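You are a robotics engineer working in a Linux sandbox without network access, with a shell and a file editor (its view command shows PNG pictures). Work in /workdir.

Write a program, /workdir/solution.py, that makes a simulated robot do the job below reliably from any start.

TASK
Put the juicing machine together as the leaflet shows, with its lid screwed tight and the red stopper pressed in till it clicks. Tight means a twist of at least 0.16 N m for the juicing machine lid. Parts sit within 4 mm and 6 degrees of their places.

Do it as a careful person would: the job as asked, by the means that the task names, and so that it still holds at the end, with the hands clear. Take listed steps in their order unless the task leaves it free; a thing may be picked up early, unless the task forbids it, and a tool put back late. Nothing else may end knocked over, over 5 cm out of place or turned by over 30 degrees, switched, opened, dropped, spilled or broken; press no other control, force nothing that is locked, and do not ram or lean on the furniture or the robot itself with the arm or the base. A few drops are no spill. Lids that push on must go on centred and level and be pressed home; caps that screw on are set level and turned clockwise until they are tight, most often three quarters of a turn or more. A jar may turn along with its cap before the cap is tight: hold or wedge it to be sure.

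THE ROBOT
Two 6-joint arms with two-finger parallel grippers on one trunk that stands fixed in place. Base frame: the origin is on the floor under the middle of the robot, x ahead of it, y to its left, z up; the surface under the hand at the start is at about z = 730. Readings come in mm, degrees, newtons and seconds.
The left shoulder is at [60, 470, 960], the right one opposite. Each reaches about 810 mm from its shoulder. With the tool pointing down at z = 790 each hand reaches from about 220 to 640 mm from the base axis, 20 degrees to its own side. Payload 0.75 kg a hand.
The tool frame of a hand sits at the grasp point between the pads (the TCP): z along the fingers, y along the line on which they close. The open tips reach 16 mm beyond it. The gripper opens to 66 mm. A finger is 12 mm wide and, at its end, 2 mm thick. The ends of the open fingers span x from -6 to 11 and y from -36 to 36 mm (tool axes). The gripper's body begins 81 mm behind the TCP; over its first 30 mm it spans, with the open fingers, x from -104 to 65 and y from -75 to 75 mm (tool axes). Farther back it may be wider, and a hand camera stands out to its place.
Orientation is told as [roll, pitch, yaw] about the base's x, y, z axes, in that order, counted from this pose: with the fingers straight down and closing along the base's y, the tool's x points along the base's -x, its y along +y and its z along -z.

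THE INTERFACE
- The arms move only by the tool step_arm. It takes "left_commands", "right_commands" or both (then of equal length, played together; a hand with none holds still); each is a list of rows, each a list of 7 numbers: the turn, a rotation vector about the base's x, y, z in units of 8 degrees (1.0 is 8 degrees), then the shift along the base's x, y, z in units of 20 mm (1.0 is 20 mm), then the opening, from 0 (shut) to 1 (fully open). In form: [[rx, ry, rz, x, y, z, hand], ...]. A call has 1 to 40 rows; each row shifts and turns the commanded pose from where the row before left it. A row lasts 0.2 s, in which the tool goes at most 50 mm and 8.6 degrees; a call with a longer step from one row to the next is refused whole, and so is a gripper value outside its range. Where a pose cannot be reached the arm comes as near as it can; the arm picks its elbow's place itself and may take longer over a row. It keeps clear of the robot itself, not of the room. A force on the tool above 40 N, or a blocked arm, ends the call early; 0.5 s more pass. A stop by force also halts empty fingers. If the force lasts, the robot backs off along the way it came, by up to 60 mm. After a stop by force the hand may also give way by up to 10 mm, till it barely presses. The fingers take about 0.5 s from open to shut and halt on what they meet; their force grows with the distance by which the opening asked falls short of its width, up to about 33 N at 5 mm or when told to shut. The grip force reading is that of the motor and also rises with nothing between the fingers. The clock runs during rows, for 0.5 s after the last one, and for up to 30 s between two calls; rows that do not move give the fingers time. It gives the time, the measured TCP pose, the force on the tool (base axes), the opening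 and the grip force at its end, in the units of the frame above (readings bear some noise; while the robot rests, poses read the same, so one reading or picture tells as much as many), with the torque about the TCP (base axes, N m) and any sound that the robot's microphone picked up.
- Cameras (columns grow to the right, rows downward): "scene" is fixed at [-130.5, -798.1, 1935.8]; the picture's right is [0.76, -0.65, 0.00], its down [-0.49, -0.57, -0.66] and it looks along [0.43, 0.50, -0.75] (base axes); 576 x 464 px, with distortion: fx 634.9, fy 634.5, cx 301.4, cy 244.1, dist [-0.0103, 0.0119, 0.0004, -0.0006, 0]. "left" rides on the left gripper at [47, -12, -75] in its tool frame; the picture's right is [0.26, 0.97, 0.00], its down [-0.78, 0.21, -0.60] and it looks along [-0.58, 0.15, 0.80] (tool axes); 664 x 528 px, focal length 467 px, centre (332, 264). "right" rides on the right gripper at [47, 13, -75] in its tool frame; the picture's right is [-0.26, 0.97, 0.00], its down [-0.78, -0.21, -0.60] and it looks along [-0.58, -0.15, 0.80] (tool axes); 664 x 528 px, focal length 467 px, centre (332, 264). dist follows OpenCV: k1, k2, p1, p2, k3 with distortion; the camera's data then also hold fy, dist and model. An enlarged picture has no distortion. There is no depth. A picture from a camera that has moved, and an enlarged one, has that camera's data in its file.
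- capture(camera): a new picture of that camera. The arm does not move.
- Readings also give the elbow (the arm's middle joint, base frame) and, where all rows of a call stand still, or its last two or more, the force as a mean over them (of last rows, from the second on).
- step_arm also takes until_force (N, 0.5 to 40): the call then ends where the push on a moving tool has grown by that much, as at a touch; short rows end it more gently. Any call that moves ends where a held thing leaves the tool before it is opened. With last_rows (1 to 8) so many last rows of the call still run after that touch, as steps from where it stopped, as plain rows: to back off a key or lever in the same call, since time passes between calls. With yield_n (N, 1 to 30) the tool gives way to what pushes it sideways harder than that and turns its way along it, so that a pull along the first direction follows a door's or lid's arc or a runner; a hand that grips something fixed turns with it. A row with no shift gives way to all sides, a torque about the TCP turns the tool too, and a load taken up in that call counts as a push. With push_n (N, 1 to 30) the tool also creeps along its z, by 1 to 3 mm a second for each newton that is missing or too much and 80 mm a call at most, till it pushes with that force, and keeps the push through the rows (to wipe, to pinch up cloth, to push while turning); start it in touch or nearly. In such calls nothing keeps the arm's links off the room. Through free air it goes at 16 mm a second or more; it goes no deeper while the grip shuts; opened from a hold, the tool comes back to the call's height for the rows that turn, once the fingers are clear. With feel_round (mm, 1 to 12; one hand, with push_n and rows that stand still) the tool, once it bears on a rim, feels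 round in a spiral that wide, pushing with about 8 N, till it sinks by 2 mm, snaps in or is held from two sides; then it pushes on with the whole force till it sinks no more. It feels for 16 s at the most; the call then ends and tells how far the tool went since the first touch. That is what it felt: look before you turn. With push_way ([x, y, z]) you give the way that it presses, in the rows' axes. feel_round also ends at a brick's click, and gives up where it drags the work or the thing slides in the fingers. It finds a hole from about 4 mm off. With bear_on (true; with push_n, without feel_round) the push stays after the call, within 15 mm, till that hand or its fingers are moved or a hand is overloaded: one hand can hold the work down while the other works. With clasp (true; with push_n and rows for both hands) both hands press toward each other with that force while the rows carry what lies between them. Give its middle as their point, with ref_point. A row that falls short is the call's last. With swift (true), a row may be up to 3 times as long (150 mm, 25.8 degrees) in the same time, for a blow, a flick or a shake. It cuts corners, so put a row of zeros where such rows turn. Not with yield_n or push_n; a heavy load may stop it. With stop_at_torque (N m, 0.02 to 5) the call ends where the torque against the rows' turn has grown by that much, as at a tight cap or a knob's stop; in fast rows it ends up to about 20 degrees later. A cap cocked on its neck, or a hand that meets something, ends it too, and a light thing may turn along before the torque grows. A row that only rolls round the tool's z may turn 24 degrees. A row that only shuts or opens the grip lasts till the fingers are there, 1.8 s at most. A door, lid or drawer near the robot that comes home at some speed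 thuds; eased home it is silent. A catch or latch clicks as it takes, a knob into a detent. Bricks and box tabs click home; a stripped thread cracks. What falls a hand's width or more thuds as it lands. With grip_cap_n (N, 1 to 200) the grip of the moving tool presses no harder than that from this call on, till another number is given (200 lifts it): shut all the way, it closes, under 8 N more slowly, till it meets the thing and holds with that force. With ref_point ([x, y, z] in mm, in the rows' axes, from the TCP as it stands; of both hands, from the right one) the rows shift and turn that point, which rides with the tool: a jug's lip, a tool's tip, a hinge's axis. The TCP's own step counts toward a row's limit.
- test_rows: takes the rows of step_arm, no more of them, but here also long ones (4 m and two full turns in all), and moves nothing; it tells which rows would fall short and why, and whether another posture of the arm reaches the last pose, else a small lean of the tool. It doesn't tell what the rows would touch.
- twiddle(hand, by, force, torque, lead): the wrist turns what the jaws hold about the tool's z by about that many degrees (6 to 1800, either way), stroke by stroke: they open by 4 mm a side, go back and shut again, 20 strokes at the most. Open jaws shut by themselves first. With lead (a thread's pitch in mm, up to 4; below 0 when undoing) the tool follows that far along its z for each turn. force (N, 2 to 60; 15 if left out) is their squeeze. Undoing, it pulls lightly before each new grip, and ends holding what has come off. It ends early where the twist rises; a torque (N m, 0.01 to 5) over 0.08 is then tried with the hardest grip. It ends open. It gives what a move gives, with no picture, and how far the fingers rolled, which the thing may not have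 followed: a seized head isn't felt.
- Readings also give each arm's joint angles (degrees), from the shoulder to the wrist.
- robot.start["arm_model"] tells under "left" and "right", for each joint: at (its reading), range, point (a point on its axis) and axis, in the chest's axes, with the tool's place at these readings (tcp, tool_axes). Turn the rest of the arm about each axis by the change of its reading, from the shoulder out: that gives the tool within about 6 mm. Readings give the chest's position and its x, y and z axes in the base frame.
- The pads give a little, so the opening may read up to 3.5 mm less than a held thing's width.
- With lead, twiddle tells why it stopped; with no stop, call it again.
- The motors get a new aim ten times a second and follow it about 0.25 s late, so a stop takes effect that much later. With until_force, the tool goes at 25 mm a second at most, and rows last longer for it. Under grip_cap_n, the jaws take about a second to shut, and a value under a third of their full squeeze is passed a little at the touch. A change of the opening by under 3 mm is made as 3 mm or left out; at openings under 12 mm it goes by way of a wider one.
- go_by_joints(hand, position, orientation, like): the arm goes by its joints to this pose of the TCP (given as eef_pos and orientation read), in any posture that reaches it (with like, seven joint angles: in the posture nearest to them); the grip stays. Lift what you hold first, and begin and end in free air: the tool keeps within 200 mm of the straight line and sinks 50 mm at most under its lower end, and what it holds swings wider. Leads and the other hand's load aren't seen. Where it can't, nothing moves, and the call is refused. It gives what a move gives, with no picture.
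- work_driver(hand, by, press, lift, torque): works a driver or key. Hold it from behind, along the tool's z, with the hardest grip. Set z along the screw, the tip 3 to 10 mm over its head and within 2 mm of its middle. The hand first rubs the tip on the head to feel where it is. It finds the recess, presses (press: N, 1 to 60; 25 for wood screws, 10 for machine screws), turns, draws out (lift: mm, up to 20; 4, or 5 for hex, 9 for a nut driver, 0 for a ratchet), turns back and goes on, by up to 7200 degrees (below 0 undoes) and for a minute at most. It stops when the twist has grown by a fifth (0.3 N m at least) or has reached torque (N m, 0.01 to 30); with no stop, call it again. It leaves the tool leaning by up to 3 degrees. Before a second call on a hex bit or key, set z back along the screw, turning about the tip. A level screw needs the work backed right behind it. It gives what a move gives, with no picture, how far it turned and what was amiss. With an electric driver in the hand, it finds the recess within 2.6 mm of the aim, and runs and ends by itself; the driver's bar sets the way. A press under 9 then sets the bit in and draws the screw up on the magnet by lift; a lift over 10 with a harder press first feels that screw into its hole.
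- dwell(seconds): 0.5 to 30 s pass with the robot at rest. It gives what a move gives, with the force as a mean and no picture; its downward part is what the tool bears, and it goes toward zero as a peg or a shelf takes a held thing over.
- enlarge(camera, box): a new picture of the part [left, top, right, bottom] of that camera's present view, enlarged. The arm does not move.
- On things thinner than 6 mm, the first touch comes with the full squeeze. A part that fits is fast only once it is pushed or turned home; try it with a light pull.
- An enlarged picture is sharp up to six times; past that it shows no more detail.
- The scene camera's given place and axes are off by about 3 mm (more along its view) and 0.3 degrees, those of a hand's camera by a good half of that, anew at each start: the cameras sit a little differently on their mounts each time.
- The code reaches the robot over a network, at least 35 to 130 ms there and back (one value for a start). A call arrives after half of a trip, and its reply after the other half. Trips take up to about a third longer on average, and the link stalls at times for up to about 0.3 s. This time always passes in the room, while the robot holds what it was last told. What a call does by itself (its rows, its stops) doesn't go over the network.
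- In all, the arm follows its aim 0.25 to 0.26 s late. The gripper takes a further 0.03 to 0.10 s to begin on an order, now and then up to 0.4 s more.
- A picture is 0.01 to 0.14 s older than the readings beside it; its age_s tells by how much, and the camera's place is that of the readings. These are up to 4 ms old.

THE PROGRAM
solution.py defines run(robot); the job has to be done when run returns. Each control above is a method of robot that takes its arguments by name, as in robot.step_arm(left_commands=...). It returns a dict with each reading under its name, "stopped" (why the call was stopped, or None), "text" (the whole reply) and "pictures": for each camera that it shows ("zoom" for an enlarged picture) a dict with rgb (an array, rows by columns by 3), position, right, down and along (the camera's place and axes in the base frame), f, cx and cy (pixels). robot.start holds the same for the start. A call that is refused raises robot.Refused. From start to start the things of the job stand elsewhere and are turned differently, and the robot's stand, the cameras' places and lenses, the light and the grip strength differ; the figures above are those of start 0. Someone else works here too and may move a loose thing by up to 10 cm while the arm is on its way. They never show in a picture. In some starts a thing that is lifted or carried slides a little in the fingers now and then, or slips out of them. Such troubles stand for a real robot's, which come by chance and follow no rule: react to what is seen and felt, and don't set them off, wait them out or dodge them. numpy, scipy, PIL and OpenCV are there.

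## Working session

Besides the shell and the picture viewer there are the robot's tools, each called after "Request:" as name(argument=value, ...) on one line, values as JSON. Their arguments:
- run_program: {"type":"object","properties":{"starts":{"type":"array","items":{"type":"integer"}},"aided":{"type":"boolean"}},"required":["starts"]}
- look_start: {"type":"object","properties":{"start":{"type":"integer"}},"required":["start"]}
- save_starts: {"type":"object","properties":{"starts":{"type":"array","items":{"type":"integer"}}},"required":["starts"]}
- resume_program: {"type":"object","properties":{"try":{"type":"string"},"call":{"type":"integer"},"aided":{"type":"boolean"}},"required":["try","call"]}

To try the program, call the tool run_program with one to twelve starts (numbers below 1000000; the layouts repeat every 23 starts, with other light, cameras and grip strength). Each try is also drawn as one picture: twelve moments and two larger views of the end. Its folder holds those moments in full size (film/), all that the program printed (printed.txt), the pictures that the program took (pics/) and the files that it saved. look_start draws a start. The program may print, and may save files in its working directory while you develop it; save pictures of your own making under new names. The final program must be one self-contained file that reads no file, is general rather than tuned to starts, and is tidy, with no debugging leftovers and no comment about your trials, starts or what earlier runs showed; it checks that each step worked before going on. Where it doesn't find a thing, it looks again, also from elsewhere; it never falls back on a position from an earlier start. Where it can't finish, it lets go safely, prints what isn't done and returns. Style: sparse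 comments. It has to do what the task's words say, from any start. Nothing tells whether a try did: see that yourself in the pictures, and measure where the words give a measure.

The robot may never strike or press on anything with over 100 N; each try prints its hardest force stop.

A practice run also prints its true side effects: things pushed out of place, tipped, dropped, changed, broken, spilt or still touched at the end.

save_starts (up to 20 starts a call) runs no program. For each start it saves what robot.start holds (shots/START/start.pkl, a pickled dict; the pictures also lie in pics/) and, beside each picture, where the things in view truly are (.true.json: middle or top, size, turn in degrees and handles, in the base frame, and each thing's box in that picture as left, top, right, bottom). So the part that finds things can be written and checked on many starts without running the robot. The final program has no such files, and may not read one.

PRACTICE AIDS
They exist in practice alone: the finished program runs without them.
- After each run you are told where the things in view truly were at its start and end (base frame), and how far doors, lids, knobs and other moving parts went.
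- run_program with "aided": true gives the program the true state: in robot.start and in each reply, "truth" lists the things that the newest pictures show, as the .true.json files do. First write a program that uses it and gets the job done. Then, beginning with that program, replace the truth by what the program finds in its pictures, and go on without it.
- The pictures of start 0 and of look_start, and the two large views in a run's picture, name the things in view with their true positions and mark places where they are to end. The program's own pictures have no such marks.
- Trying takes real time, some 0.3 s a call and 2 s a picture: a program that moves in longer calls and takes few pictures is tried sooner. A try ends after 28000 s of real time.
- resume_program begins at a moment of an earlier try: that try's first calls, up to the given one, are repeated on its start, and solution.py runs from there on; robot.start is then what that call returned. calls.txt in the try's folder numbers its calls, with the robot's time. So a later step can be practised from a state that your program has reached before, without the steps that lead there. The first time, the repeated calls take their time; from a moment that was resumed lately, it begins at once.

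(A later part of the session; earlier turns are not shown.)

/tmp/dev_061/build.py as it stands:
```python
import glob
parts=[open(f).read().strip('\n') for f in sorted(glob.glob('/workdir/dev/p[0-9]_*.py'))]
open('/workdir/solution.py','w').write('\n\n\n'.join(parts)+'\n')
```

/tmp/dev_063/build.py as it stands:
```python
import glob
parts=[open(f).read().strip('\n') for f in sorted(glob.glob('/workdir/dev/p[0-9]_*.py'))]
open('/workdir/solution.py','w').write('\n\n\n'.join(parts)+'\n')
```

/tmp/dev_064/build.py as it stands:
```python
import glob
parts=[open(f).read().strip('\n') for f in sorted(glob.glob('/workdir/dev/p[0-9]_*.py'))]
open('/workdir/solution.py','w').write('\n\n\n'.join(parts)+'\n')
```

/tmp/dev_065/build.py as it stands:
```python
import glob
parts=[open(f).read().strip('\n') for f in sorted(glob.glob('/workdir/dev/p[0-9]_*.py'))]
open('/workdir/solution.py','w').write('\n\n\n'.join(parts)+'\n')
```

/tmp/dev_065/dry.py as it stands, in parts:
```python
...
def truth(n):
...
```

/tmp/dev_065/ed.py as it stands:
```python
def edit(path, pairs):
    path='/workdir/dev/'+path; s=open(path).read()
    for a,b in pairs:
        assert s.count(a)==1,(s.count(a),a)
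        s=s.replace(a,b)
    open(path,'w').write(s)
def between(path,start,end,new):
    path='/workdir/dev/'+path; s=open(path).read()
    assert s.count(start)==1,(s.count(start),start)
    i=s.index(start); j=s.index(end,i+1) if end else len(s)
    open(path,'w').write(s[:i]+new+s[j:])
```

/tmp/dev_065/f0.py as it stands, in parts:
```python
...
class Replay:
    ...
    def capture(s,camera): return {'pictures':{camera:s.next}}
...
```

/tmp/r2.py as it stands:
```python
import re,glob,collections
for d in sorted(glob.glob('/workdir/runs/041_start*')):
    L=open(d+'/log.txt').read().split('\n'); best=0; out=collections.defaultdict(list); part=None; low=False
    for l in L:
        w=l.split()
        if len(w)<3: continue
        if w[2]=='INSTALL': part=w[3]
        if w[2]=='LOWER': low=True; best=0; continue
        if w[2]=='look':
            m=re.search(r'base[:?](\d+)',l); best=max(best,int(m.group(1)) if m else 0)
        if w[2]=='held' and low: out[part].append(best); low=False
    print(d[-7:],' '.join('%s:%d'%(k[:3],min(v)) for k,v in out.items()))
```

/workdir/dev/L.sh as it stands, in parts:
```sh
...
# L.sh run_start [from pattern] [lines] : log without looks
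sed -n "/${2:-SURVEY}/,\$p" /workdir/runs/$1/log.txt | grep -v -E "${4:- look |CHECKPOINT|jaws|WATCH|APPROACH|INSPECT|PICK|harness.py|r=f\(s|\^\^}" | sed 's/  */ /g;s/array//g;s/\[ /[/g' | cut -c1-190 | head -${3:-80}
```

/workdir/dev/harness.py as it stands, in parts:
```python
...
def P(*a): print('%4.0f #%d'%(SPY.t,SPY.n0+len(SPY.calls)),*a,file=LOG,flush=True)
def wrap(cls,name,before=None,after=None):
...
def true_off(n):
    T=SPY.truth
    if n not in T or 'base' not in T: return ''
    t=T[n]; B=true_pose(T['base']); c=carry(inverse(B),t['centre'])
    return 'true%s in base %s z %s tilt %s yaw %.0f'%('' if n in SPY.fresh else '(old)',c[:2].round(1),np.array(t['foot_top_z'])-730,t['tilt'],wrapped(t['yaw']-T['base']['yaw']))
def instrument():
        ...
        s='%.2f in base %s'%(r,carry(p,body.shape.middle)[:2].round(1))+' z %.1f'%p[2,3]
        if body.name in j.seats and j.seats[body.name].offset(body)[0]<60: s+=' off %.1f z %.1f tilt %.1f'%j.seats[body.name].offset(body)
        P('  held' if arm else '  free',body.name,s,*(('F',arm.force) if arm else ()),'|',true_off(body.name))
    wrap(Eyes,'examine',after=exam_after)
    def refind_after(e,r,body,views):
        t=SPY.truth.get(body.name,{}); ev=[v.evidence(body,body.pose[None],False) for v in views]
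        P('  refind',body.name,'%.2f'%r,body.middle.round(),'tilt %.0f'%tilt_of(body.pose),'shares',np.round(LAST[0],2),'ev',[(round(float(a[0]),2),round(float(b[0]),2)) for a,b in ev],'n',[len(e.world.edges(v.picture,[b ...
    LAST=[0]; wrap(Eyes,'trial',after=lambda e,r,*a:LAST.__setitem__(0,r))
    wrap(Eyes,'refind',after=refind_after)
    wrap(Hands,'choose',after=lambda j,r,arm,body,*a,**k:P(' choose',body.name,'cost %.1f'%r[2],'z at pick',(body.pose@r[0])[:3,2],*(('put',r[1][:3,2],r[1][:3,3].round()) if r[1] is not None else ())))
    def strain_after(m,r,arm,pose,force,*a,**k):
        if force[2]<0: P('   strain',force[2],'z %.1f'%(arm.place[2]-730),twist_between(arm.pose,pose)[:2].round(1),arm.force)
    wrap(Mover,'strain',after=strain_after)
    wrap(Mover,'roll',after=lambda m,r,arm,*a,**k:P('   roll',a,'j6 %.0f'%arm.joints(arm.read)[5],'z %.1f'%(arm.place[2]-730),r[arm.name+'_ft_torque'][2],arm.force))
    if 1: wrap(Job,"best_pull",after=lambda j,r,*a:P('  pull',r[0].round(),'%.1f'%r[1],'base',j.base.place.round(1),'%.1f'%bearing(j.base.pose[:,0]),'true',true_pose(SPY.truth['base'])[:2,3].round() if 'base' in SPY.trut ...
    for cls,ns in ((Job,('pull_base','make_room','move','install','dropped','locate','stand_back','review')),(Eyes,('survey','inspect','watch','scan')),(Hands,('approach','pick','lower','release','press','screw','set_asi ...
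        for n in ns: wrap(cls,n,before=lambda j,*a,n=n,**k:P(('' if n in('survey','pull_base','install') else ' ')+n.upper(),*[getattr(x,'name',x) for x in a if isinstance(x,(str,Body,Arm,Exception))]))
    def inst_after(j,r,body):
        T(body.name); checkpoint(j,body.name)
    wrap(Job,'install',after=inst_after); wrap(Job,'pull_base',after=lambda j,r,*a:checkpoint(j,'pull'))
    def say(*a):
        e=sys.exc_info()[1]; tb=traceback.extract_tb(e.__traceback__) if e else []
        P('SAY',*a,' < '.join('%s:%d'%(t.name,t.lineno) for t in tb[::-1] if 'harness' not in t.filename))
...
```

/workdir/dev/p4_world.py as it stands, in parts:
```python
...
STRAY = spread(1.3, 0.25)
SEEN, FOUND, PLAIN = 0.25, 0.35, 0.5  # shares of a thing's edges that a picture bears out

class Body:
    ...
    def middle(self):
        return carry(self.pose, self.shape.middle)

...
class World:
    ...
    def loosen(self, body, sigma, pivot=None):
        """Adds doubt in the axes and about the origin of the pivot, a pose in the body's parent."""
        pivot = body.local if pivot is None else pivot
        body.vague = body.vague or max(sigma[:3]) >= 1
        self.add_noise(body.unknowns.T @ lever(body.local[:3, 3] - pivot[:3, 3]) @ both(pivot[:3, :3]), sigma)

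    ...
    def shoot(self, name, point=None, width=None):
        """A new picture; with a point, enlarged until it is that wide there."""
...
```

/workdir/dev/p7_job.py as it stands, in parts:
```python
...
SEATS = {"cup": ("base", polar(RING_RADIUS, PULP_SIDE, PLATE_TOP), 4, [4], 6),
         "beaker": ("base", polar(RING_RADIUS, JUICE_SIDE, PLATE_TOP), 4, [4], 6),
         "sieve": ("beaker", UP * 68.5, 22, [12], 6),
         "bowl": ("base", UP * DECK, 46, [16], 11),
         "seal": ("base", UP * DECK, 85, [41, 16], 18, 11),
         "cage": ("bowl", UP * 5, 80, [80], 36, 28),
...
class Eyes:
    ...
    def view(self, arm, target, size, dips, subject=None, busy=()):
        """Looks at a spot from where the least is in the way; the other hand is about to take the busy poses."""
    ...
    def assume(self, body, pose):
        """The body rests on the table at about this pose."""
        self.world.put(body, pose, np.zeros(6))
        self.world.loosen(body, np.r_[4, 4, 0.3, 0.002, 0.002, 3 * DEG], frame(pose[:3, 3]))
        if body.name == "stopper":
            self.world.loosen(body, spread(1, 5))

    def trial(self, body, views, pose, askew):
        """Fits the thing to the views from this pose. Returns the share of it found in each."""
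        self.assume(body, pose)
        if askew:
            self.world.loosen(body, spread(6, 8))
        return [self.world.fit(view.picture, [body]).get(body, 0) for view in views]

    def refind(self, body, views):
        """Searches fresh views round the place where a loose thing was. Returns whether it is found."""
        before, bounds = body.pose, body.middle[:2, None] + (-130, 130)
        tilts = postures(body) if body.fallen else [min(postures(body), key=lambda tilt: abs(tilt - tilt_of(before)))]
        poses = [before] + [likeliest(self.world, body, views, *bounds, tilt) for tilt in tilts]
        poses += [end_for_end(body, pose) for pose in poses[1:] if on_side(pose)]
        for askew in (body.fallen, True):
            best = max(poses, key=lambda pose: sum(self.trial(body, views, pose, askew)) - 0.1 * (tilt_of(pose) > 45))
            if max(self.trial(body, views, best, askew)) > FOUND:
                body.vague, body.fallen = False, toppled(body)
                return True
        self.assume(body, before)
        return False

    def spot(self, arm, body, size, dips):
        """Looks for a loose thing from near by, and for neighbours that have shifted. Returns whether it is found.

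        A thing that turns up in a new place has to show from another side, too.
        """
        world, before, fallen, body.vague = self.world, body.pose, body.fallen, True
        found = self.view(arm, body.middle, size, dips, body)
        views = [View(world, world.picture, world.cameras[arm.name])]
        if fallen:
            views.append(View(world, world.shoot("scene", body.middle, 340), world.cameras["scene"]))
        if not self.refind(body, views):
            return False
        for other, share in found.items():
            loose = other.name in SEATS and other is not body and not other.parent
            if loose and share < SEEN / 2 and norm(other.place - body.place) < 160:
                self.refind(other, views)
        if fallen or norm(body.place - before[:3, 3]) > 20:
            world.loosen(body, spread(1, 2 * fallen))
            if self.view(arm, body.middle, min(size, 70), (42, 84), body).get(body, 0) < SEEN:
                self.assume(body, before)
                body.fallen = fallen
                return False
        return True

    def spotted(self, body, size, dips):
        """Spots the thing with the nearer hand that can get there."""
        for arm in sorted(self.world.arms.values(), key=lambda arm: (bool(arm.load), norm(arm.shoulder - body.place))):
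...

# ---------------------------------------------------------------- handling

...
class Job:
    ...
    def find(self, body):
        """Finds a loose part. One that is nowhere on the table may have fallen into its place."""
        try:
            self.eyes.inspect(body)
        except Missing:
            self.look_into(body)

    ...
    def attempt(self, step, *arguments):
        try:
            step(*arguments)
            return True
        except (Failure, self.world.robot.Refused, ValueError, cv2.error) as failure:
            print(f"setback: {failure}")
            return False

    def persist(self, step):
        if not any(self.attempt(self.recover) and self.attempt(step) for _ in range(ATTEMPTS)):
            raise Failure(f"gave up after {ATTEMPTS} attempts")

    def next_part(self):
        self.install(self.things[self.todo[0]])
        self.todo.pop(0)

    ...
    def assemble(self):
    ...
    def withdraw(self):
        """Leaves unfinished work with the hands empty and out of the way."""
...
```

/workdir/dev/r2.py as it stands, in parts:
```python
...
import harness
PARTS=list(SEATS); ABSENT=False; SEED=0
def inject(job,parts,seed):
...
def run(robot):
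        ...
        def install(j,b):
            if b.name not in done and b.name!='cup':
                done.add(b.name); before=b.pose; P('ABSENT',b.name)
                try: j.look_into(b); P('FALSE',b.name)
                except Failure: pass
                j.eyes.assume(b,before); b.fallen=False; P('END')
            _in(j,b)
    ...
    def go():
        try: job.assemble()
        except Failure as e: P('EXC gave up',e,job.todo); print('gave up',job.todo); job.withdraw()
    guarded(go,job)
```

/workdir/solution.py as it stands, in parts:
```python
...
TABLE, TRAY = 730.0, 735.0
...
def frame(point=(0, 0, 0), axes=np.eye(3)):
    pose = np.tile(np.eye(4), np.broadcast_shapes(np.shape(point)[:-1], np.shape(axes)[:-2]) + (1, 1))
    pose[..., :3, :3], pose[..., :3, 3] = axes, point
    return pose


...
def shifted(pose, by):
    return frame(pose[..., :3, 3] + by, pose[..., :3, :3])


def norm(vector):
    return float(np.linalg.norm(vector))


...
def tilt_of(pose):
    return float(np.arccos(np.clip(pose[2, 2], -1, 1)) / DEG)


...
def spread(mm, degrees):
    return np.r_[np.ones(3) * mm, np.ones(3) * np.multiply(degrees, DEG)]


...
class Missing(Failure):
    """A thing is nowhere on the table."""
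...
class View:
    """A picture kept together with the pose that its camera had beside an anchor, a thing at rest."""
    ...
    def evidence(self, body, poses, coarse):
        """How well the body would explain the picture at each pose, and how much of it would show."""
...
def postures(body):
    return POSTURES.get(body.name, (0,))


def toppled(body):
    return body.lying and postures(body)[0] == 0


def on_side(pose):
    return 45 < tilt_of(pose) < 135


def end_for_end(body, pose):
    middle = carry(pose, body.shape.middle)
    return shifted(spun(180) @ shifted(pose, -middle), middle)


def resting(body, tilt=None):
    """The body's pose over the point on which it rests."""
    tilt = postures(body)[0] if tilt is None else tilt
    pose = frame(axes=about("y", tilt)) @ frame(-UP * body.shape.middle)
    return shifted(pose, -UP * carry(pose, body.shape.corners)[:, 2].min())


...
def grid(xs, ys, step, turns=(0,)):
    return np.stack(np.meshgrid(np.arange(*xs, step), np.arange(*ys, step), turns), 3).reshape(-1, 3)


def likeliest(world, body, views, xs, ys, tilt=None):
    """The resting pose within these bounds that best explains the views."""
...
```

View /tmp/m.png

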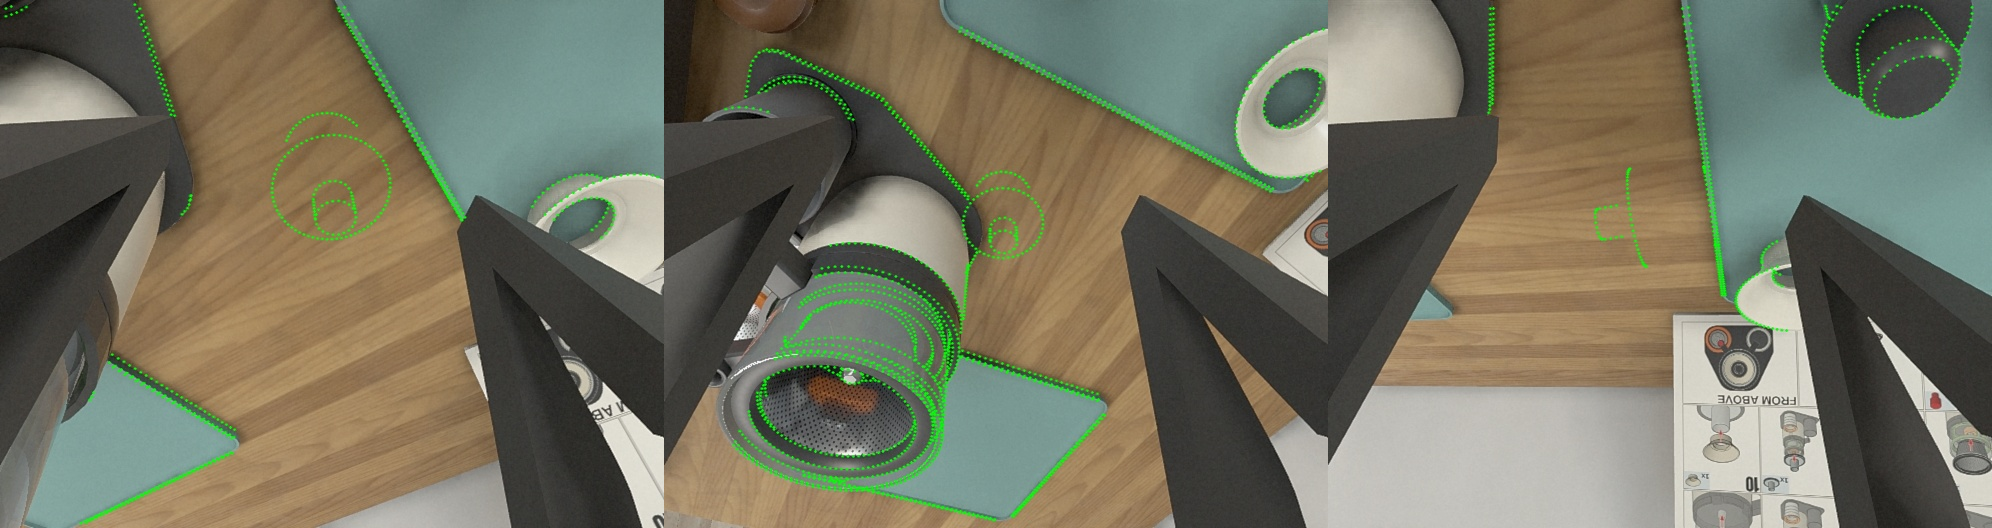

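```bash
cd /workdir/dev; python3 - <<'E'
from ed import *
between('p7_job.py','    def refind(self, body, views):','# ---------------------------------------------------------------- handling','''    def refind(self, body, views):
        """Searches fresh views round the place where a loose thing was. Returns the share of it found."""
        before, bounds = body.pose, body.middle[:2, None] + (-130, 130)
        tilts = postures(body) if body.fallen else [min(postures(body), key=lambda tilt: abs(tilt - tilt_of(before)))]
        poses = [before] + [likeliest(self.world, body, views, *bounds, tilt) for tilt in tilts]
        poses += [end_for_end(body, pose) for pose in poses[1:] if on_side(pose)]
        for askew in (body.fallen, True):
            best = max(poses, key=lambda pose: sum(self.trial(body, views, pose, askew)) - 0.1 * (tilt_of(pose) > 45))
            share = max(self.trial(body, views, best, askew))
            if share > FOUND:
                body.vague = False
                return share
        self.assume(body, before)
        return 0

    def spot(self, arm, body, size, dips):
        """Looks for a loose thing from near by, and for neighbours that have shifted. Returns how plainly it shows.

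        A thing that turns up in a new place has to show from another side, too.
        """
        world, before, body.vague = self.world, body.pose, True
        found = self.view(arm, body.middle, size, dips, body)
        views = [View(world, world.picture, world.cameras[arm.name])]
        if body.fallen:
            views.append(View(world, world.shoot("scene", body.middle, 340), world.cameras["scene"]))
        if not self.refind(body, views):
            return 0
        for other, share in found.items():
            loose = other.name in SEATS and other is not body and not other.parent
            if loose and share < SEEN / 2 and norm(other.place - body.place) < 160:
                self.refind(other, views)
        if not body.fallen and norm(body.place - before[:3, 3]) < 20:
            return 1
        shares = []
        for dips in ((42, 30), (78, 66)):
            world.loosen(body, spread(1, 2 * body.fallen))
            shares.append(self.view(arm, body.middle, min(size, 60), dips, body).get(body, 0))
        return np.mean(shares)

    def spotted(self, body, size, dips):
        """Spots the thing with the nearer hand that can get there."""
        for arm in sorted(self.world.arms.values(), key=lambda arm: (bool(arm.load), norm(arm.shoulder - body.place))):
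            with suppress(Blocked):
                return self.spot(arm, body, size, dips)
        return 0

    def inspect(self, body):
        """Finds a loose thing anew, as it may have been moved or toppled. It is sought all over till it is plain."""
        before, size = body.pose, np.clip(body.shape.size, 50, 100)
        finds = [(self.spotted(body, size, (62, 50, 74)), body.pose)]
        patches = grid((260, 621), (-540, 541), 180.0, [TABLE]) + self.world.rng.uniform(-1, 1, 3) * (25, 70, 0)
        patches = sorted(patches, key=lambda point: norm(point - before[:3, 3])) if body.name in SEATS else []
        for pose in [before] + [frame(point) @ resting(body) for point in patches]:
            if finds[-1][0] >= CLEAR:
                break
            self.assume(body, pose)
            body.fallen = body.name in SEATS
            finds.append((self.spotted(body, 110, (74, 62, 50)), body.pose))
        else:
            share, pose = max(finds, key=lambda find: find[0])
            self.assume(body, pose)
            if share < SEEN or self.spotted(body, size, (62, 50, 74)) < SEEN:
                self.assume(body, before)
                raise Missing(f"cannot find the {body.name}")
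        body.vague, body.fallen = False, toppled(body)


''')
edit('p4_world.py',[('SEEN, FOUND, PLAIN = 0.25, 0.35, 0.5 ','SEEN, FOUND, PLAIN, CLEAR = 0.25, 0.35, 0.5, 0.55 ')])
edit('harness.py',[("    wrap(Eyes,'refind',after=refind_after)\n","""    wrap(Eyes,'refind',after=refind_after)
    def spot_after(e,r,arm,body,*a):
        if r in (0,1): return
        t=SPY.truth.get(body.name,{}); v=View(e.world,e.world.picture,e.world.cameras[arm.name]); ev=v.evidence(body,body.pose[None],False)
        P('  SPOT',body.name,'%.2f'%r,'ev %.2f/%.2f'%(ev[0][0],ev[1][0]),body.middle.round(),'tilt %.0f'%tilt_of(body.pose),'miss %.0f'%norm(body.middle-t.get('centre',0)),'true tilt',t.get('tilt'),'' if body.name in SPY.fresh else '(old)')
    wrap(Eyes,'spot',after=spot_after)
""")])
edit('r2.py',[("""        try: job.assemble()
        except Failure as e: P('EXC gave up',e,job.todo); print('gave up',job.todo); job.withdraw()
""","""        devlib.ATTEMPTS=4; job.persist(job.eyes.survey)
        while job.todo:
            try: job.persist(job.next_part)
            except Failure as e:
                n=job.todo.pop(0); SPY.capture(camera='scene'); P('LOST',n,true_off(n),SPY.truth[n]['centre']); job.attempt(job.recover)
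                if n=='bowl': break
                job.things[n].local=job.things[n].parent=None
                job.todo=[m for m in job.todo if m not in {'beaker':['sieve'],'lid':['hopper','pusher'],'hopper':['pusher']}.get(n,[])]
"""),("ABSENT=False","ABSENT=True")])
E
cat devlib.py | head -20; cd ..; python3 dev/build.py; cp dev/r2.py solution.py
```

```text
"""loads the parts of the solution into one namespace for offline work"""
import glob,os,pickle,sys,time
HERE=os.path.dirname(os.path.abspath(__file__))
for _f in sorted(glob.glob(HERE+'/p[0-9]_*.py')): exec(compile(open(_f).read(),_f,'exec'),globals())
cv2.setNumThreads(1)
np.set_printoptions(precision=2,suppress=True,linewidth=170)
NAMES={'juicing machine base':'base','pulp cup':'cup','juice beaker':'beaker','froth sieve':'sieve','juicing bowl':'bowl','shaft seal':'seal','wiper cage':'cage','strainer basket':'strainer','juicing auger':'auger','feed hopper':'hopper','food pusher':'pusher','juicing machine lid':'lid','spout stopper':'stopper','juicing machine fittings tray':'trayR','juicing machine parts tray':'trayL'}
OFFS={'base':(37.5,0,0),'bowl':(18.7,0,0)}
def true_pose(t):
    n=NAMES[t['name']]; R=about('z',t['yaw']+90)
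    z=t['foot_top_z'][0]
    if z==735: z=TRAY
    return frame(np.array([*t['centre'][:2],z])+R@OFFS.get(n,(0,0,0)),R)
def shape_of(n): return SHAPES['tray' if n.startswith('tray') else n]
def read_pose(r,h): return frame(r[h+'_eef_pos'],Rotation.from_euler('xyz',r[h+'_orientation'],degrees=True).as_matrix()@DOWN_POSE)
def load(d,c):
    c=dict(c); c['rgb']=cv2.imread(d+'/'+c['file'])[...,::-1]; return Picture(c)
def draw(pic,E,sup=None,s=1,gamma=.7):
    im=(255*(pic.rgb[...,::-1]/255.)**gamma).astype(np.uint8); im=cv2.resize(im,None,fx=s,fy=s,interpolation=cv2.INTER_CUBIC)
    for i,u in enumerate(E.pixels):
```

Request:
run_program(starts=[1,2], aided=true)

```text
start 1: the program ran to its end; ended at 218 s after 157 calls; force stops 0; side effects: none; picture: runs/070_start1/film.png
truly, at the start (base frame, mm): juicing machine base middle [575.0, 52.0, 823.0], turned -84.0 degrees; pulp cup middle [532.0, -383.0, 782.0], turned -91.0 degrees; juice beaker middle [534.0, -183.0, 782.0], turned -91.0 degrees; froth sieve middle [448.0, -282.0, 750.0], turned -91.0 degrees; juicing bowl middle [614.0, 450.0, 777.0], turned -87.0 degrees; shaft seal middle [267.0, -129.0, 740.0], turned 99.0 degrees; wiper cage middle [659.0, -209.0, 766.0], turned -91.0 degrees; strainer basket middle [652.0, -373.0, 772.0], turned -3.0 degrees; juicing auger middle [526.0, 290.0, 775.0], turned -87.0 degrees; feed hopper middle [651.0, 296.0, 757.0], turned -87.0 degrees; food pusher middle [422.0, 304.0, 780.0], turned -87.0 degrees; juicing machine lid middle [448.0, 449.0, 775.0], turned -87.0 degrees; spout stopper middle [371.0, -379.0, 744.0], turned 179.0 degrees; juicing machine fittings tray middle [558.0, -283.0, 734.0], turned -91.0 degrees; juicing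 machine parts tray middle [543.0, 381.0, 734.0], turned -87.0 degrees
truly, at the end (base frame, mm): juicing machine base middle [329.0, 38.0, 823.0], turned -92.0 degrees; pulp cup middle [278.0, -163.0, 770.0], turned -81.0 degrees; juice beaker middle [534.0, -183.0, 782.0], turned -91.0 degrees; froth sieve middle [448.0, -282.0, 750.0], turned -91.0 degrees; juicing bowl middle [614.0, 450.0, 777.0], turned -87.0 degrees; shaft seal middle [312.0, -313.0, 740.0], turned 175.0 degrees; wiper cage middle [659.0, -209.0, 766.0], turned -91.0 degrees; strainer basket middle [652.0, -373.0, 772.0], turned -3.0 degrees; juicing auger middle [526.0, 290.0, 775.0], turned -87.0 degrees; feed hopper middle [651.0, 296.0, 757.0], turned -87.0 degrees; food pusher middle [422.0, 304.0, 780.0], turned -87.0 degrees; juicing machine lid middle [448.0, 449.0, 775.0], turned -87.0 degrees; spout stopper middle [371.0, -379.0, 744.0], turned 179.0 degrees; juicing machine fittings tray middle [558.0, -283.0, 734.0], turned -91.0 degrees; juicing machine parts tray middle [543.0, 381.0, 734.0], turned -87.0 degrees
AttributeError 'NoneType' object has no attribute 'capture'

start 2: the program ran to its end; ended at 1248 s after 977 calls; force stops 0; side effects: none; picture: runs/070_start2/film.png
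truly, at the start (base frame, mm): juicing machine base middle [553.0, 98.0, 823.0], turned -92.0 degrees; pulp cup middle [538.0, -353.0, 782.0], turned -82.0 degrees; juice beaker middle [511.0, -155.0, 782.0], turned -82.0 degrees; froth sieve middle [440.0, -265.0, 750.0], turned -82.0 degrees; juicing bowl middle [607.0, 502.0, 777.0], turned -92.0 degrees; shaft seal middle [297.0, -203.0, 740.0], turned -174.0 degrees; wiper cage middle [638.0, -163.0, 766.0], turned -82.0 degrees; strainer basket middle [689.0, -335.0, 772.0], turned -69.0 degrees; juicing auger middle [505.0, 350.0, 775.0], turned -92.0 degrees; feed hopper middle [630.0, 346.0, 757.0], turned -92.0 degrees; food pusher middle [403.0, 374.0, 780.0], turned -92.0 degrees; juicing machine lid middle [441.0, 516.0, 775.0], turned -92.0 degrees; spout stopper middle [293.0, -292.0, 741.0], turned 140.0 degrees; juicing machine fittings tray middle [549.0, -250.0, 734.0], turned -82.0 degrees
truly, at the end (base frame, mm): juicing machine base middle [328.0, 45.0, 823.0], turned -92.0 degrees; pulp cup middle [265.0, 119.0, 788.0], turned 117.0 degrees; juice beaker middle [261.0, -23.0, 788.0], turned 6.0 degrees; froth sieve middle [262.0, -22.0, 825.0], turned -87.0 degrees; juicing bowl middle [348.0, 45.0, 912.0], turned -92.0 degrees; shaft seal middle [307.0, -55.0, 760.0], turned -135.0 degrees; wiper cage middle [638.0, -163.0, 766.0], turned -82.0 degrees; strainer basket middle [689.0, -335.0, 772.0], turned -69.0 degrees; juicing auger middle [505.0, 350.0, 775.0], turned -92.0 degrees; feed hopper middle [642.0, 339.0, 757.0], turned -74.0 degrees; food pusher middle [403.0, 374.0, 780.0], turned -92.0 degrees; juicing machine lid middle [441.0, 516.0, 775.0], turned -92.0 degrees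; juicing machine fittings tray middle [549.0, -250.0, 734.0], turned -82.0 degrees
AttributeError 'NoneType' object has no attribute 'capture'
```

```bash
cd /workdir; python3 dev/build.py; sed -i "s/SPY.capture(camera='scene'); P('LOST',n,true_off(n),SPY.truth/harness.SPY.capture(camera='scene'); P('LOST',n,true_off(n),harness.SPY.truth/" dev/r2.py; cat > dev/D.sh <<'E'
#!/bin/bash
# D.sh run : drops and their outcome
for d in /workdir/runs/$1_start${2:-*}; do echo "== $(basename $d)"
grep -E "INJECT|SPOT|SAY|EXC|LOST|FALSE|TRUTH| MOVE" $d/log.txt | grep -v "arm was left" | sed 's/  */ /g;s/setback: //;s/ < next_part.*//;s/ < install.*//;s/true in base//' | cut -c1-${3:-140} | head -${4:-60}; done
E
chmod +x dev/D.sh; dev/D.sh 070
```

```text
== 070_start1
 39 #21 MOVE seal
 180 #132 INJECT cup row 18 hand [ 370. -139. 1130.] aside 236
 197 #143 SPOT cup 0.64 ev 0.60/1.00 [ 282. -162. 770.] tilt 87 miss 4 true tilt 86 
 197 #143 MOVE cup
 197 #143 SAY no way to hold the cup move:604 < bring:695
 208 #150 SPOT cup 0.64 ev 0.63/1.00 [ 282. -162. 770.] tilt 87 miss 4 true tilt 86 
 208 #150 MOVE cup
 208 #150 SAY no way to hold the cup move:604 < bring:695
 218 #157 SPOT cup 0.63 ev 0.65/1.00 [ 282. -162. 770.] tilt 87 miss 4 true tilt 86 
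 218 #157 MOVE cup
 218 #157 SAY no way to hold the cup move:604 < bring:695
 218 #157 EXC AttributeError 'NoneType' object has no attribute 'capture' go:37
== 070_start2
 115 #89 INJECT cup row 3 hand [ 490. -291. 920.] aside 470
 131 #100 SPOT cup 0.74 ev 0.67/1.00 [ 529. -320. 782.] tilt 0 miss 8 true tilt 0 
 178 #145 TRUTH cup:  [-103. 71.8] z [ 11. 106.] tilt 0 yaw -151;
 186 #165 FALSE beaker
 217 #187 INJECT beaker row 8 hand [312. -67. 926.] aside 119
 233 #198 SPOT beaker 0.69 ev 0.39/1.00 [ 334. -242. 768.] tilt 86 miss 7 true tilt 86 
 277 #239 TRUTH beaker:  [-102.1 -71.3] z [ 11. 106.] tilt 0 yaw 98;
 316 #278 INJECT sieve row 10 hand [ 388. -184. 895.] aside 202
 331 #289 SPOT sieve 0.78 ev 0.66/1.00 [ 371. -210. 754.] tilt 7 miss 7 true tilt 7 
 371 #333 TRUTH sieve:  [-101.1 -69.3] z [ 80. 111.] tilt 0 yaw 5;
 380 #353 FALSE bowl
 410 #374 INJECT bowl row 8 hand [548. 386. 974.] aside 401
 426 #385 SPOT bowl 0.52 ev 0.34/0.99 [618. 424. 800.] tilt 26 miss 7 true tilt 26 
 526 #458 SPOT bowl 0.52 ev 0.32/0.97 [618. 424. 800.] tilt 26 miss 7 true tilt 26 
 576 #506 TRUTH bowl:  [-17.5 0.7] z [140. 225.] tilt 0 yaw 0;
 614 #547 INJECT seal row 9 hand [ 323. -157. 908.] aside 205
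 630 #558 SPOT seal 0.24 ev 0.02/1.00 [ 186. -272. 747.] tilt 86 miss 249 true tilt 90 
 643 #565 SPOT seal 0.19 ev 0.01/1.00 [ 186. -282. 742.] tilt 91 miss 258 true tilt 90 
 655 #572 SPOT seal 0.22 ev 0.18/1.00 [ 178. -257. 746.] tilt 89 miss 240 true tilt 90 
 701 #600 SPOT seal 0.40 ev -0.17/1.00 [170. -46. 748.] tilt 85 miss 138 true tilt 90 
 750 #629 SPOT seal 0.27 ev -0.05/1.00 [189. 86. 747.] tilt 87 miss 184 true tilt 90 
 762 #636 SPOT seal 0.11 ev 0.02/1.00 [363. 339. 756.] tilt 83 miss 398 true tilt 90 
 785 #649 SPOT seal 0.29 ev -0.13/1.00 [187. 264. 751.] tilt 85 miss 341 true tilt 90 
 812 #665 SPOT seal 0.19 ev 0.11/1.00 [369. 476. 757.] tilt 80 miss 535 true tilt 90 
 837 #697 SAY cannot see the seal on the machine locate:723 < follow:729 < look_into:680 < find:673 < bring:689
 865 #713 SPOT seal 0.38 ev -0.17/1.00 [170. -68. 748.] tilt 85 miss 138 true tilt 90 
 925 #750 SPOT seal 0.13 ev 0.07/1.00 [542. 282. 750.] tilt 92 miss 411 true tilt 90 
 986 #787 SPOT seal 0.21 ev 0.13/1.00 [ 400. -451. 747.] tilt 101 miss 407 true tilt 90 
1002 #797 SPOT seal 0.23 ev 0.26/1.00 [376. 526. 746.] tilt 98 miss 585 true tilt 90 
1044 #839 SAY cannot see the seal on the machine locate:723 < follow:729 < look_into:680 < find:673 < bring:689
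1084 #862 SPOT seal 0.27 ev -0.18/1.00 [171. 47. 752.] tilt 88 miss 170 true tilt 90 
1095 #869 SPOT seal 0.15 ev 0.05/1.00 [361. 318. 752.] tilt 78 miss 377 true tilt 90 
1128 #890 SPOT seal 0.22 ev 0.24/1.00 [539. -89. 747.] tilt 94 miss 234 true tilt 90 
1242 #977 SAY cannot see the seal on the machine locate:723 < follow:729 < look_into:680 < find:673 < bring:689
1242 #977 EXC AttributeError 'NoneType' object has no attribute 'capture' go:37
```

```bash
cd /workdir; awk '/ABSENT/{p=1;printf "\n%s: ",$4} /END/{p=0} p&&/free/{printf "%s ",$5}' runs/070_start2/log.txt; echo; awk '/ABSENT beaker|ABSENT bowl/{p=1} /END/{p=0} p' runs/070_start2/log.txt | grep -E "look" | grep -o -E "look [a-z]+|(beake|bowl).[0-9]+" | tr '\n' ' ' | cut -c1-900; python3 - <<'E'
import cv2,numpy as np
ims=[cv2.resize(cv2.imread(f),(664,528)) for f in ['runs/070_start1/o0143.jpg','runs/070_start1/o0140.jpg'] if __import__('os').path.exists(f)]
import glob
fs=sorted(glob.glob('runs/070_start2/o05[5-9]*.jpg')); print(fs[:12])
ims.append(cv2.imread(fs[0]))
cv2.imwrite('/tmp/m.png',np.hstack([cv2.resize(i,(664,528)) for i in ims]))
E
```

```text
beaker: 0.23 0.24 0.30 0.36 0.36 
sieve: 0.21 0.21 0.00 0.22 0.21 
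bowl: 0.00 0.00 0.37 0.28 0.37 
seal: 0.00 0.00 0.00 0.00 0.00 0.00 
look left beake:21 look right beake:116 bowl:51 look right bowl:56 beake?0 look left beake?0 look scene beake?23 look right bowl:56 beake?24 look left beake?0 look scene beake?0 look right bowl:56 beake?0 look left beake:30 look scene beake:19 look right bowl:56 beake:36 look left beake:14 look scene beake:7 look right bowl:54 beake:36 look left beake:12 look scene beake:8 look left beake:61 look right bowl:62 look left beake:61 bowl?0 look right bowl?0 look scene beake:70 bowl?0 look left beake:64 bowl?0 look right bowl?0 look scene beake:71 bowl?0 look left beake:60 bowl?0 look right bowl:37 look scene beake:79 bowl:16 look left beake:59 bowl:28 look right bowl:27 look scene beake:76 bowl:22 look left beake:62 bowl?0 look right bowl:37 look scene beake:81 bowl:16 
['runs/070_start2/o0553.jpg', 'runs/070_start2/o0556.jpg', 'runs/070_start2/o0558.jpg', 'runs/070_start2/o0560.jpg', 'runs/070_start2/o0563.jpg', 'runs/070_start2/o0565.jpg', 'runs/070_start2/o0567.jpg', 'runs/070_start2/o0570.jpg', 'runs/070_start2/o0572.jpg', 'runs/070_start2/o0574.jpg', 'runs/070_start2/o0577.jpg', 'runs/070_start2/o0579.jpg']
```

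View /tmp/m.png

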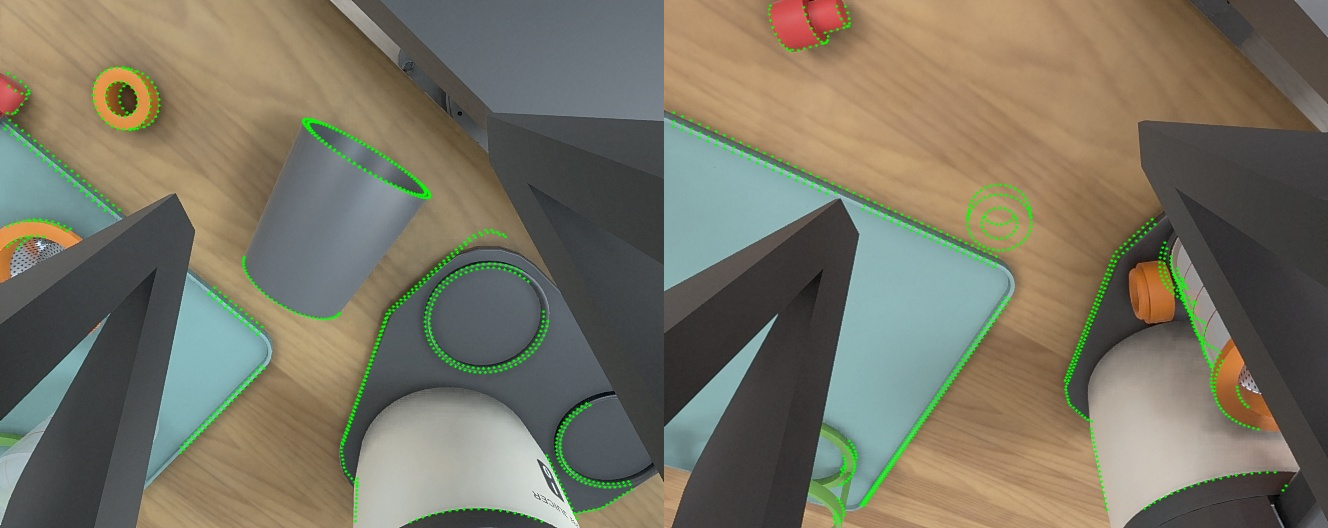

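```bash
cd /workdir; sed -n 41,254p dev/p1_geometry.py
```

```text
def spun(angle):
    return frame(axes=about("z", angle))


def inverse(pose):
    return np.linalg.inv(pose)


def carry(pose, points):
    return np.asarray(points, float) @ pose[:3, :3].T + pose[:3, 3]


def carry_all(poses, points):
    return points @ poses[:, :3, :3].transpose(0, 2, 1) + poses[:, None, :3, 3]


def twisted(pose, twist):
    """The pose shifted by twist[:3] and turned about its own origin by twist[3:]."""
    return frame(pose[:3, 3] + twist[:3], turn(twist[3:]) @ pose[:3, :3])


def twist_between(start, end):
    spin = Rotation.from_matrix(end[:3, :3] @ start[:3, :3].T).as_rotvec()
    return np.r_[end[:3, 3] - start[:3, 3], spin]


def shifted(pose, by):
    return frame(pose[..., :3, 3] + by, pose[..., :3, :3])


def norm(vector):
    return float(np.linalg.norm(vector))


def unit(vector):
    return np.asarray(vector, float) / max(norm(vector), 1e-9)


def bearing(vector):
    return float(np.arctan2(vector[1], vector[0]) / DEG)


def wrapped(angle):
    return (angle + 180) % 360 - 180


def tilt_of(pose):
    return float(np.arccos(np.clip(pose[2, 2], -1, 1)) / DEG)


def levelled(pose):
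    axis = np.cross(pose[:3, 2], UP)
    return twisted(pose, np.r_[0, 0, 0, unit(axis) * tilt_of(pose) * DEG])


def polar(radius, angle, z=0.0):
    return np.array([radius * np.cos(angle * DEG), radius * np.sin(angle * DEG), z])


def lever(offset):
    """Carries a twist over to a point that lies at this offset from its centre."""
    x, y, z = offset
    matrix = np.eye(6)
    matrix[:3, 3:] = [[0, z, -y], [-z, 0, x], [y, -x, 0]]
    return matrix


def both(axes):
    return np.kron(np.eye(2), axes)


def spread(mm, degrees):
    return np.r_[np.ones(3) * mm, np.ones(3) * np.multiply(degrees, DEG)]


class Lathe:
    """A surface of revolution about an upright axis, given by its (radius, height) profile."""

    def __init__(self, profile, at=(0, 0), opaque=True):
        self.profile = np.array(profile, float)
        self.at = np.r_[at[:2], 0.0]
        self.opaque = opaque

    def hides(self, eye, rays, ends):
        eye = eye - self.at
        (r0, z0), (r1, z1) = self.profile[:-1].T, self.profile[1:].T
        z1 = np.where(abs(z1 - z0) < 0.02, z0 + 0.02, z1)
        slope = (r1 - r0) / (z1 - z0)
        start, rate = r0 + slope * (eye[2] - z0), slope * rays[:, 2:]
        a = (rays[:, :2] ** 2).sum(1)[:, None] - rate ** 2
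        b = (rays[:, :2] @ eye[:2])[:, None] - start * rate
        square = b * b - a * (eye[:2] @ eye[:2] - start ** 2)
        root, a = np.sqrt(np.maximum(square, 0)), np.where(abs(a) < 1e-9, 1e-9, a)
        hit = np.zeros(len(rays), bool)
        for t in ((-b - root) / a, (-b + root) / a):
            z = eye[2] + t * rays[:, 2:]
            hit |= ((square > 0) & (t > 0) & (t < ends[:, None]) & ((z - z0) * (z - z1) <= 0)).any(1)
        return hit

    def skin(self, step):
        points = []
        for start, end in zip(self.profile[:-1], self.profile[1:]):
            for radius, z in np.linspace(start, end, int(norm(end - start) / step) + 2):
                angle = np.linspace(0, 2 * np.pi, int(2 * np.pi * radius / step) + 1, endpoint=False)
                points.append(np.stack([radius * np.cos(angle), radius * np.sin(angle), z + 0 * angle], 1))
        return np.concatenate(points) + self.at

    def corners(self):
        return np.array([polar(r, a, z) + self.at for r, z in self.profile for a in range(0, 360, 30)])


class Hull:
    """A convex solid."""

    def __init__(self, points, margin=0.0):
        self.points = np.array(points, float)
        self.planes = np.unique(ConvexHull(self.points).equations.round(5), axis=0)
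        self.margin = margin
        self.opaque = True

    def hides(self, eye, rays, ends):
        height = self.planes[:, :3] @ eye + self.planes[:, 3] - self.margin
        rate = rays @ self.planes[:, :3].T
        t = -height / np.where(abs(rate) < 1e-9, 1e-9, rate)
        enter = np.where(rate <= -1e-9, t, -np.inf).max(1)
        leave = np.where(rate > -1e-9, t, np.inf).min(1)
        return (enter < np.minimum(leave, ends)) & (enter > 0)

    def skin(self, step):
        points = []
        for corners in self.points[ConvexHull(self.points).simplices]:
            n = int(np.linalg.norm(corners - np.roll(corners, 1, 0), axis=1).max() / step) + 1
            points.append(np.array([(i, j, n - i - j) for i in range(n + 1) for j in range(n + 1 - i)]) / n @ corners)
        return np.concatenate(points)

    def corners(self):
        return self.points


def box(xs, ys, zs, angle=0.0):
    return np.array([[x, y, z] for x in xs for y in ys for z in zs], float) @ about("z", angle).T


def box_edges(xs, ys, zs, angle=0.0):
    points = box(xs, ys, zs, angle)
    pairs = [(0, 4), (1, 5), (2, 6), (3, 7), (4, 5), (6, 7), (4, 6), (5, 7)]
    return [points[list(pair)] for pair in pairs]


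class Shape:
    """Solids, and the edges that show in pictures: rings, straight lines and outlines of cones.

    A ring is (radius, height[, x, y[, from angle, to angle]]), a cone (r0, z0, r1, z1[, x, y]).
    The contrast is below one for clear and glossy things, whose edges show only in part.
    """

    def __init__(self, solids, rings=(), cones=(), lines=(), contrast=1.0):
        self.solids, self.contrast = solids, contrast
        self.rings = [tuple(ring) + (0, 0, 0, 360)[len(ring) - 2:] for ring in rings]
        self.cones = [tuple(cone) + (0, 0)[len(cone) - 4:] for cone in cones]
        self.lines = [np.array(line[i:i + 2], float) for line in lines for i in range(len(line) - 1)]
        self.corners = np.concatenate([solid.corners() for solid in solids])
        self.middle = (self.corners.min(0) + self.corners.max(0)) / 2
        self.size = np.linalg.norm(self.corners - self.middle, axis=1).max()
        self.height = self.corners[:, 2].max()
        self.radius = np.hypot(*self.corners[:, :2].T).max()
        self.skins = {}

    def edges(self, eye, step):
        """Points about one step apart on all edges seen from the eye, with tangents and edge numbers."""
        pieces = []
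        for radius, z, x, y, first, last in self.rings:
            count = max(int((last - first) * DEG * radius / step), int((last - first) / 24), 2)
            angle = (first + (np.arange(count) + 0.5) / count * (last - first)) * DEG
            cos, sin = np.cos(angle), np.sin(angle)
            pieces.append((np.stack([x + radius * cos, y + radius * sin, z + 0 * cos], 1),
                           np.stack([-sin, cos, 0 * cos], 1)))
        lines = list(self.lines)
        for r0, z0, r1, z1, x, y in self.cones:
            away = eye[:2] - (x, y)
            ratio = (r0 + (r1 - r0) / (z1 - z0) * (eye[2] - z0)) / max(norm(away), 1e-6)
            for side in (-1, 1):
                angle = bearing(away) + side * np.arccos(np.clip(ratio, -1, 1)) / DEG
                ends = np.array([polar(r0, angle, z0), polar(r1, angle, z1)]) + (x, y, 0)
                lines.append(ends if abs(ratio) < 0.97 else ends[[0, 0]])
        for start, end in lines:
            count = int(norm(end - start) / step)
            along = (np.arange(count)[:, None] + 0.5) / max(count, 1)
            pieces.append((start + along * (end - start), np.tile(unit(end - start), (count, 1))))
        numbers = np.concatenate([np.full(len(piece[0]), i) for i, piece in enumerate(pieces)])
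        return np.concatenate([p[0] for p in pieces]), np.concatenate([p[1] for p in pieces]), numbers

    def hides(self, pose, eye, points, slack=2.5):
        """Which of the points this shape hides from the eye."""
        back = inverse(pose)
        eye = carry(back, eye)
        rays = carry(back, points) - eye
        length = np.linalg.norm(rays, axis=1)
        along = np.clip(rays @ (self.middle - eye) / length ** 2, 0, 1)
        near = np.linalg.norm(eye + along[:, None] * rays - self.middle, axis=1) < self.size + 5
        hidden = np.zeros(len(points), bool)
        if near.any():
            for solid in self.solids:
                if solid.opaque:
                    hidden[near] |= solid.hides(eye, rays[near], 1 - slack / length[near])
        return hidden

    def skin(self, step):
        """Points about one step apart all over the surface."""
        if step not in self.skins:
            points = np.concatenate([solid.skin(step) for solid in self.solids])
            self.skins[step] = points[np.unique(np.round(points / (0.8 * step)), axis=0, return_index=True)[1]]
```

```bash
cd /workdir; d=runs/064_start160; grep -n -E "look (right|scene).*auger" $d/log.txt | sed -n 1,30p | cut -c1-30,60-150 | head -20; ls $d/pics | wc -l
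```

```text
20:  45 #23     look right aug44 base:57 bowl:61 lid:60
21:  45 #24     look scene bascage:49 strai:59 auger:50 hoppe:64 pushe:58 left:41 right:43 seal:68
25:  48 #27     look right baspushe:93 left:54
26:  48 #28     look scene basseal:70 cage:46 strai:57 auger:50 hoppe:64 pushe:58 left:38 right:45
31:  54 #32     look scene beacage:47 strai:49 auger:53 hoppe:68 pushe:65 left:45 right:38 base:45
34:  58 #35     look scene beacage:51 strai:58 auger:50 hoppe:67 pushe:63 left:48 right:39 base:46
37:  60 #38     look scene bea strai:60 auger:51 hoppe:65 pushe:64 left:50 right:38 base:45
40:  63 #41     look scene bea strai:58 auger:49 hoppe:60 pushe:61 left:50 right:38 base:46
43:  66 #44     look scene beacage:57 strai:58 auger:50 hoppe:63 pushe:62 left:49 right:38 base:45
46:  68 #47     look scene beastrai:57 auger:51 hoppe:62 pushe:60 left:48 right:38 base:46
49:  71 #50     look scene bea auger:55 hoppe:68 pushe:57 left:49 right:39 base:45
52:  74 #53     look scene bea auger:55 hoppe:75 pushe:58 left:44 right:38 base:45
55:  76 #56     look scene bea auger:59 pushe:59 left:46 right:42 base:45
58:  78 #59     look scene bea auger:61 pushe:63 left:49 right:44 base:47
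63:  84 #65     look scene basstrai:61 auger:62 pushe:66 left:49 right:49
76:  94 #72     look scene bascage:58 strai:63 auger:62 pushe:72 left:50 right:44 stopp?0
80:  98 #74     look right bea auger:69 lid:59 hoppe:62 pushe:54 left:33 right:57 base?0
92: 108 #79     look scene bas cage:57 strai:61 auger:63 pushe:66 stopp:19 left:51 right:51
97: 112 #83     look scene bas cage:58 strai:61 auger:62 pushe:65 stopp:22 left:48 right:51
102: 119 #88     look scene be:58 auger:62 pushe:65 stopp:21 left:46 right:45 base?0
728
```

```bash
cd /workdir; d=runs/064_start160; awk '/INSTALL auger/{p=1} /TRUTH auger/{p=0} p' $d/log.txt | grep -E "look (right|left).*auger" | awk '{print substr($2,2)}' | tr '\n' ' ' > /tmp/ids; cat /tmp/ids; python3 - <<'E'
import cv2,numpy as np
ids=open('/tmp/ids').read().split()
ims=[cv2.imread('/workdir/runs/064_start160/o%04d.jpg'%int(i)) for i in ids]
ims=[ims[i] for i in (0,1,2,5,6,7)]
cv2.imwrite('/tmp/m.png',np.vstack([np.hstack(ims[:3]),np.hstack(ims[3:])]))
E
```

```text
572 575 577 581 590 593 594 602 603 620 621 625 626 
```

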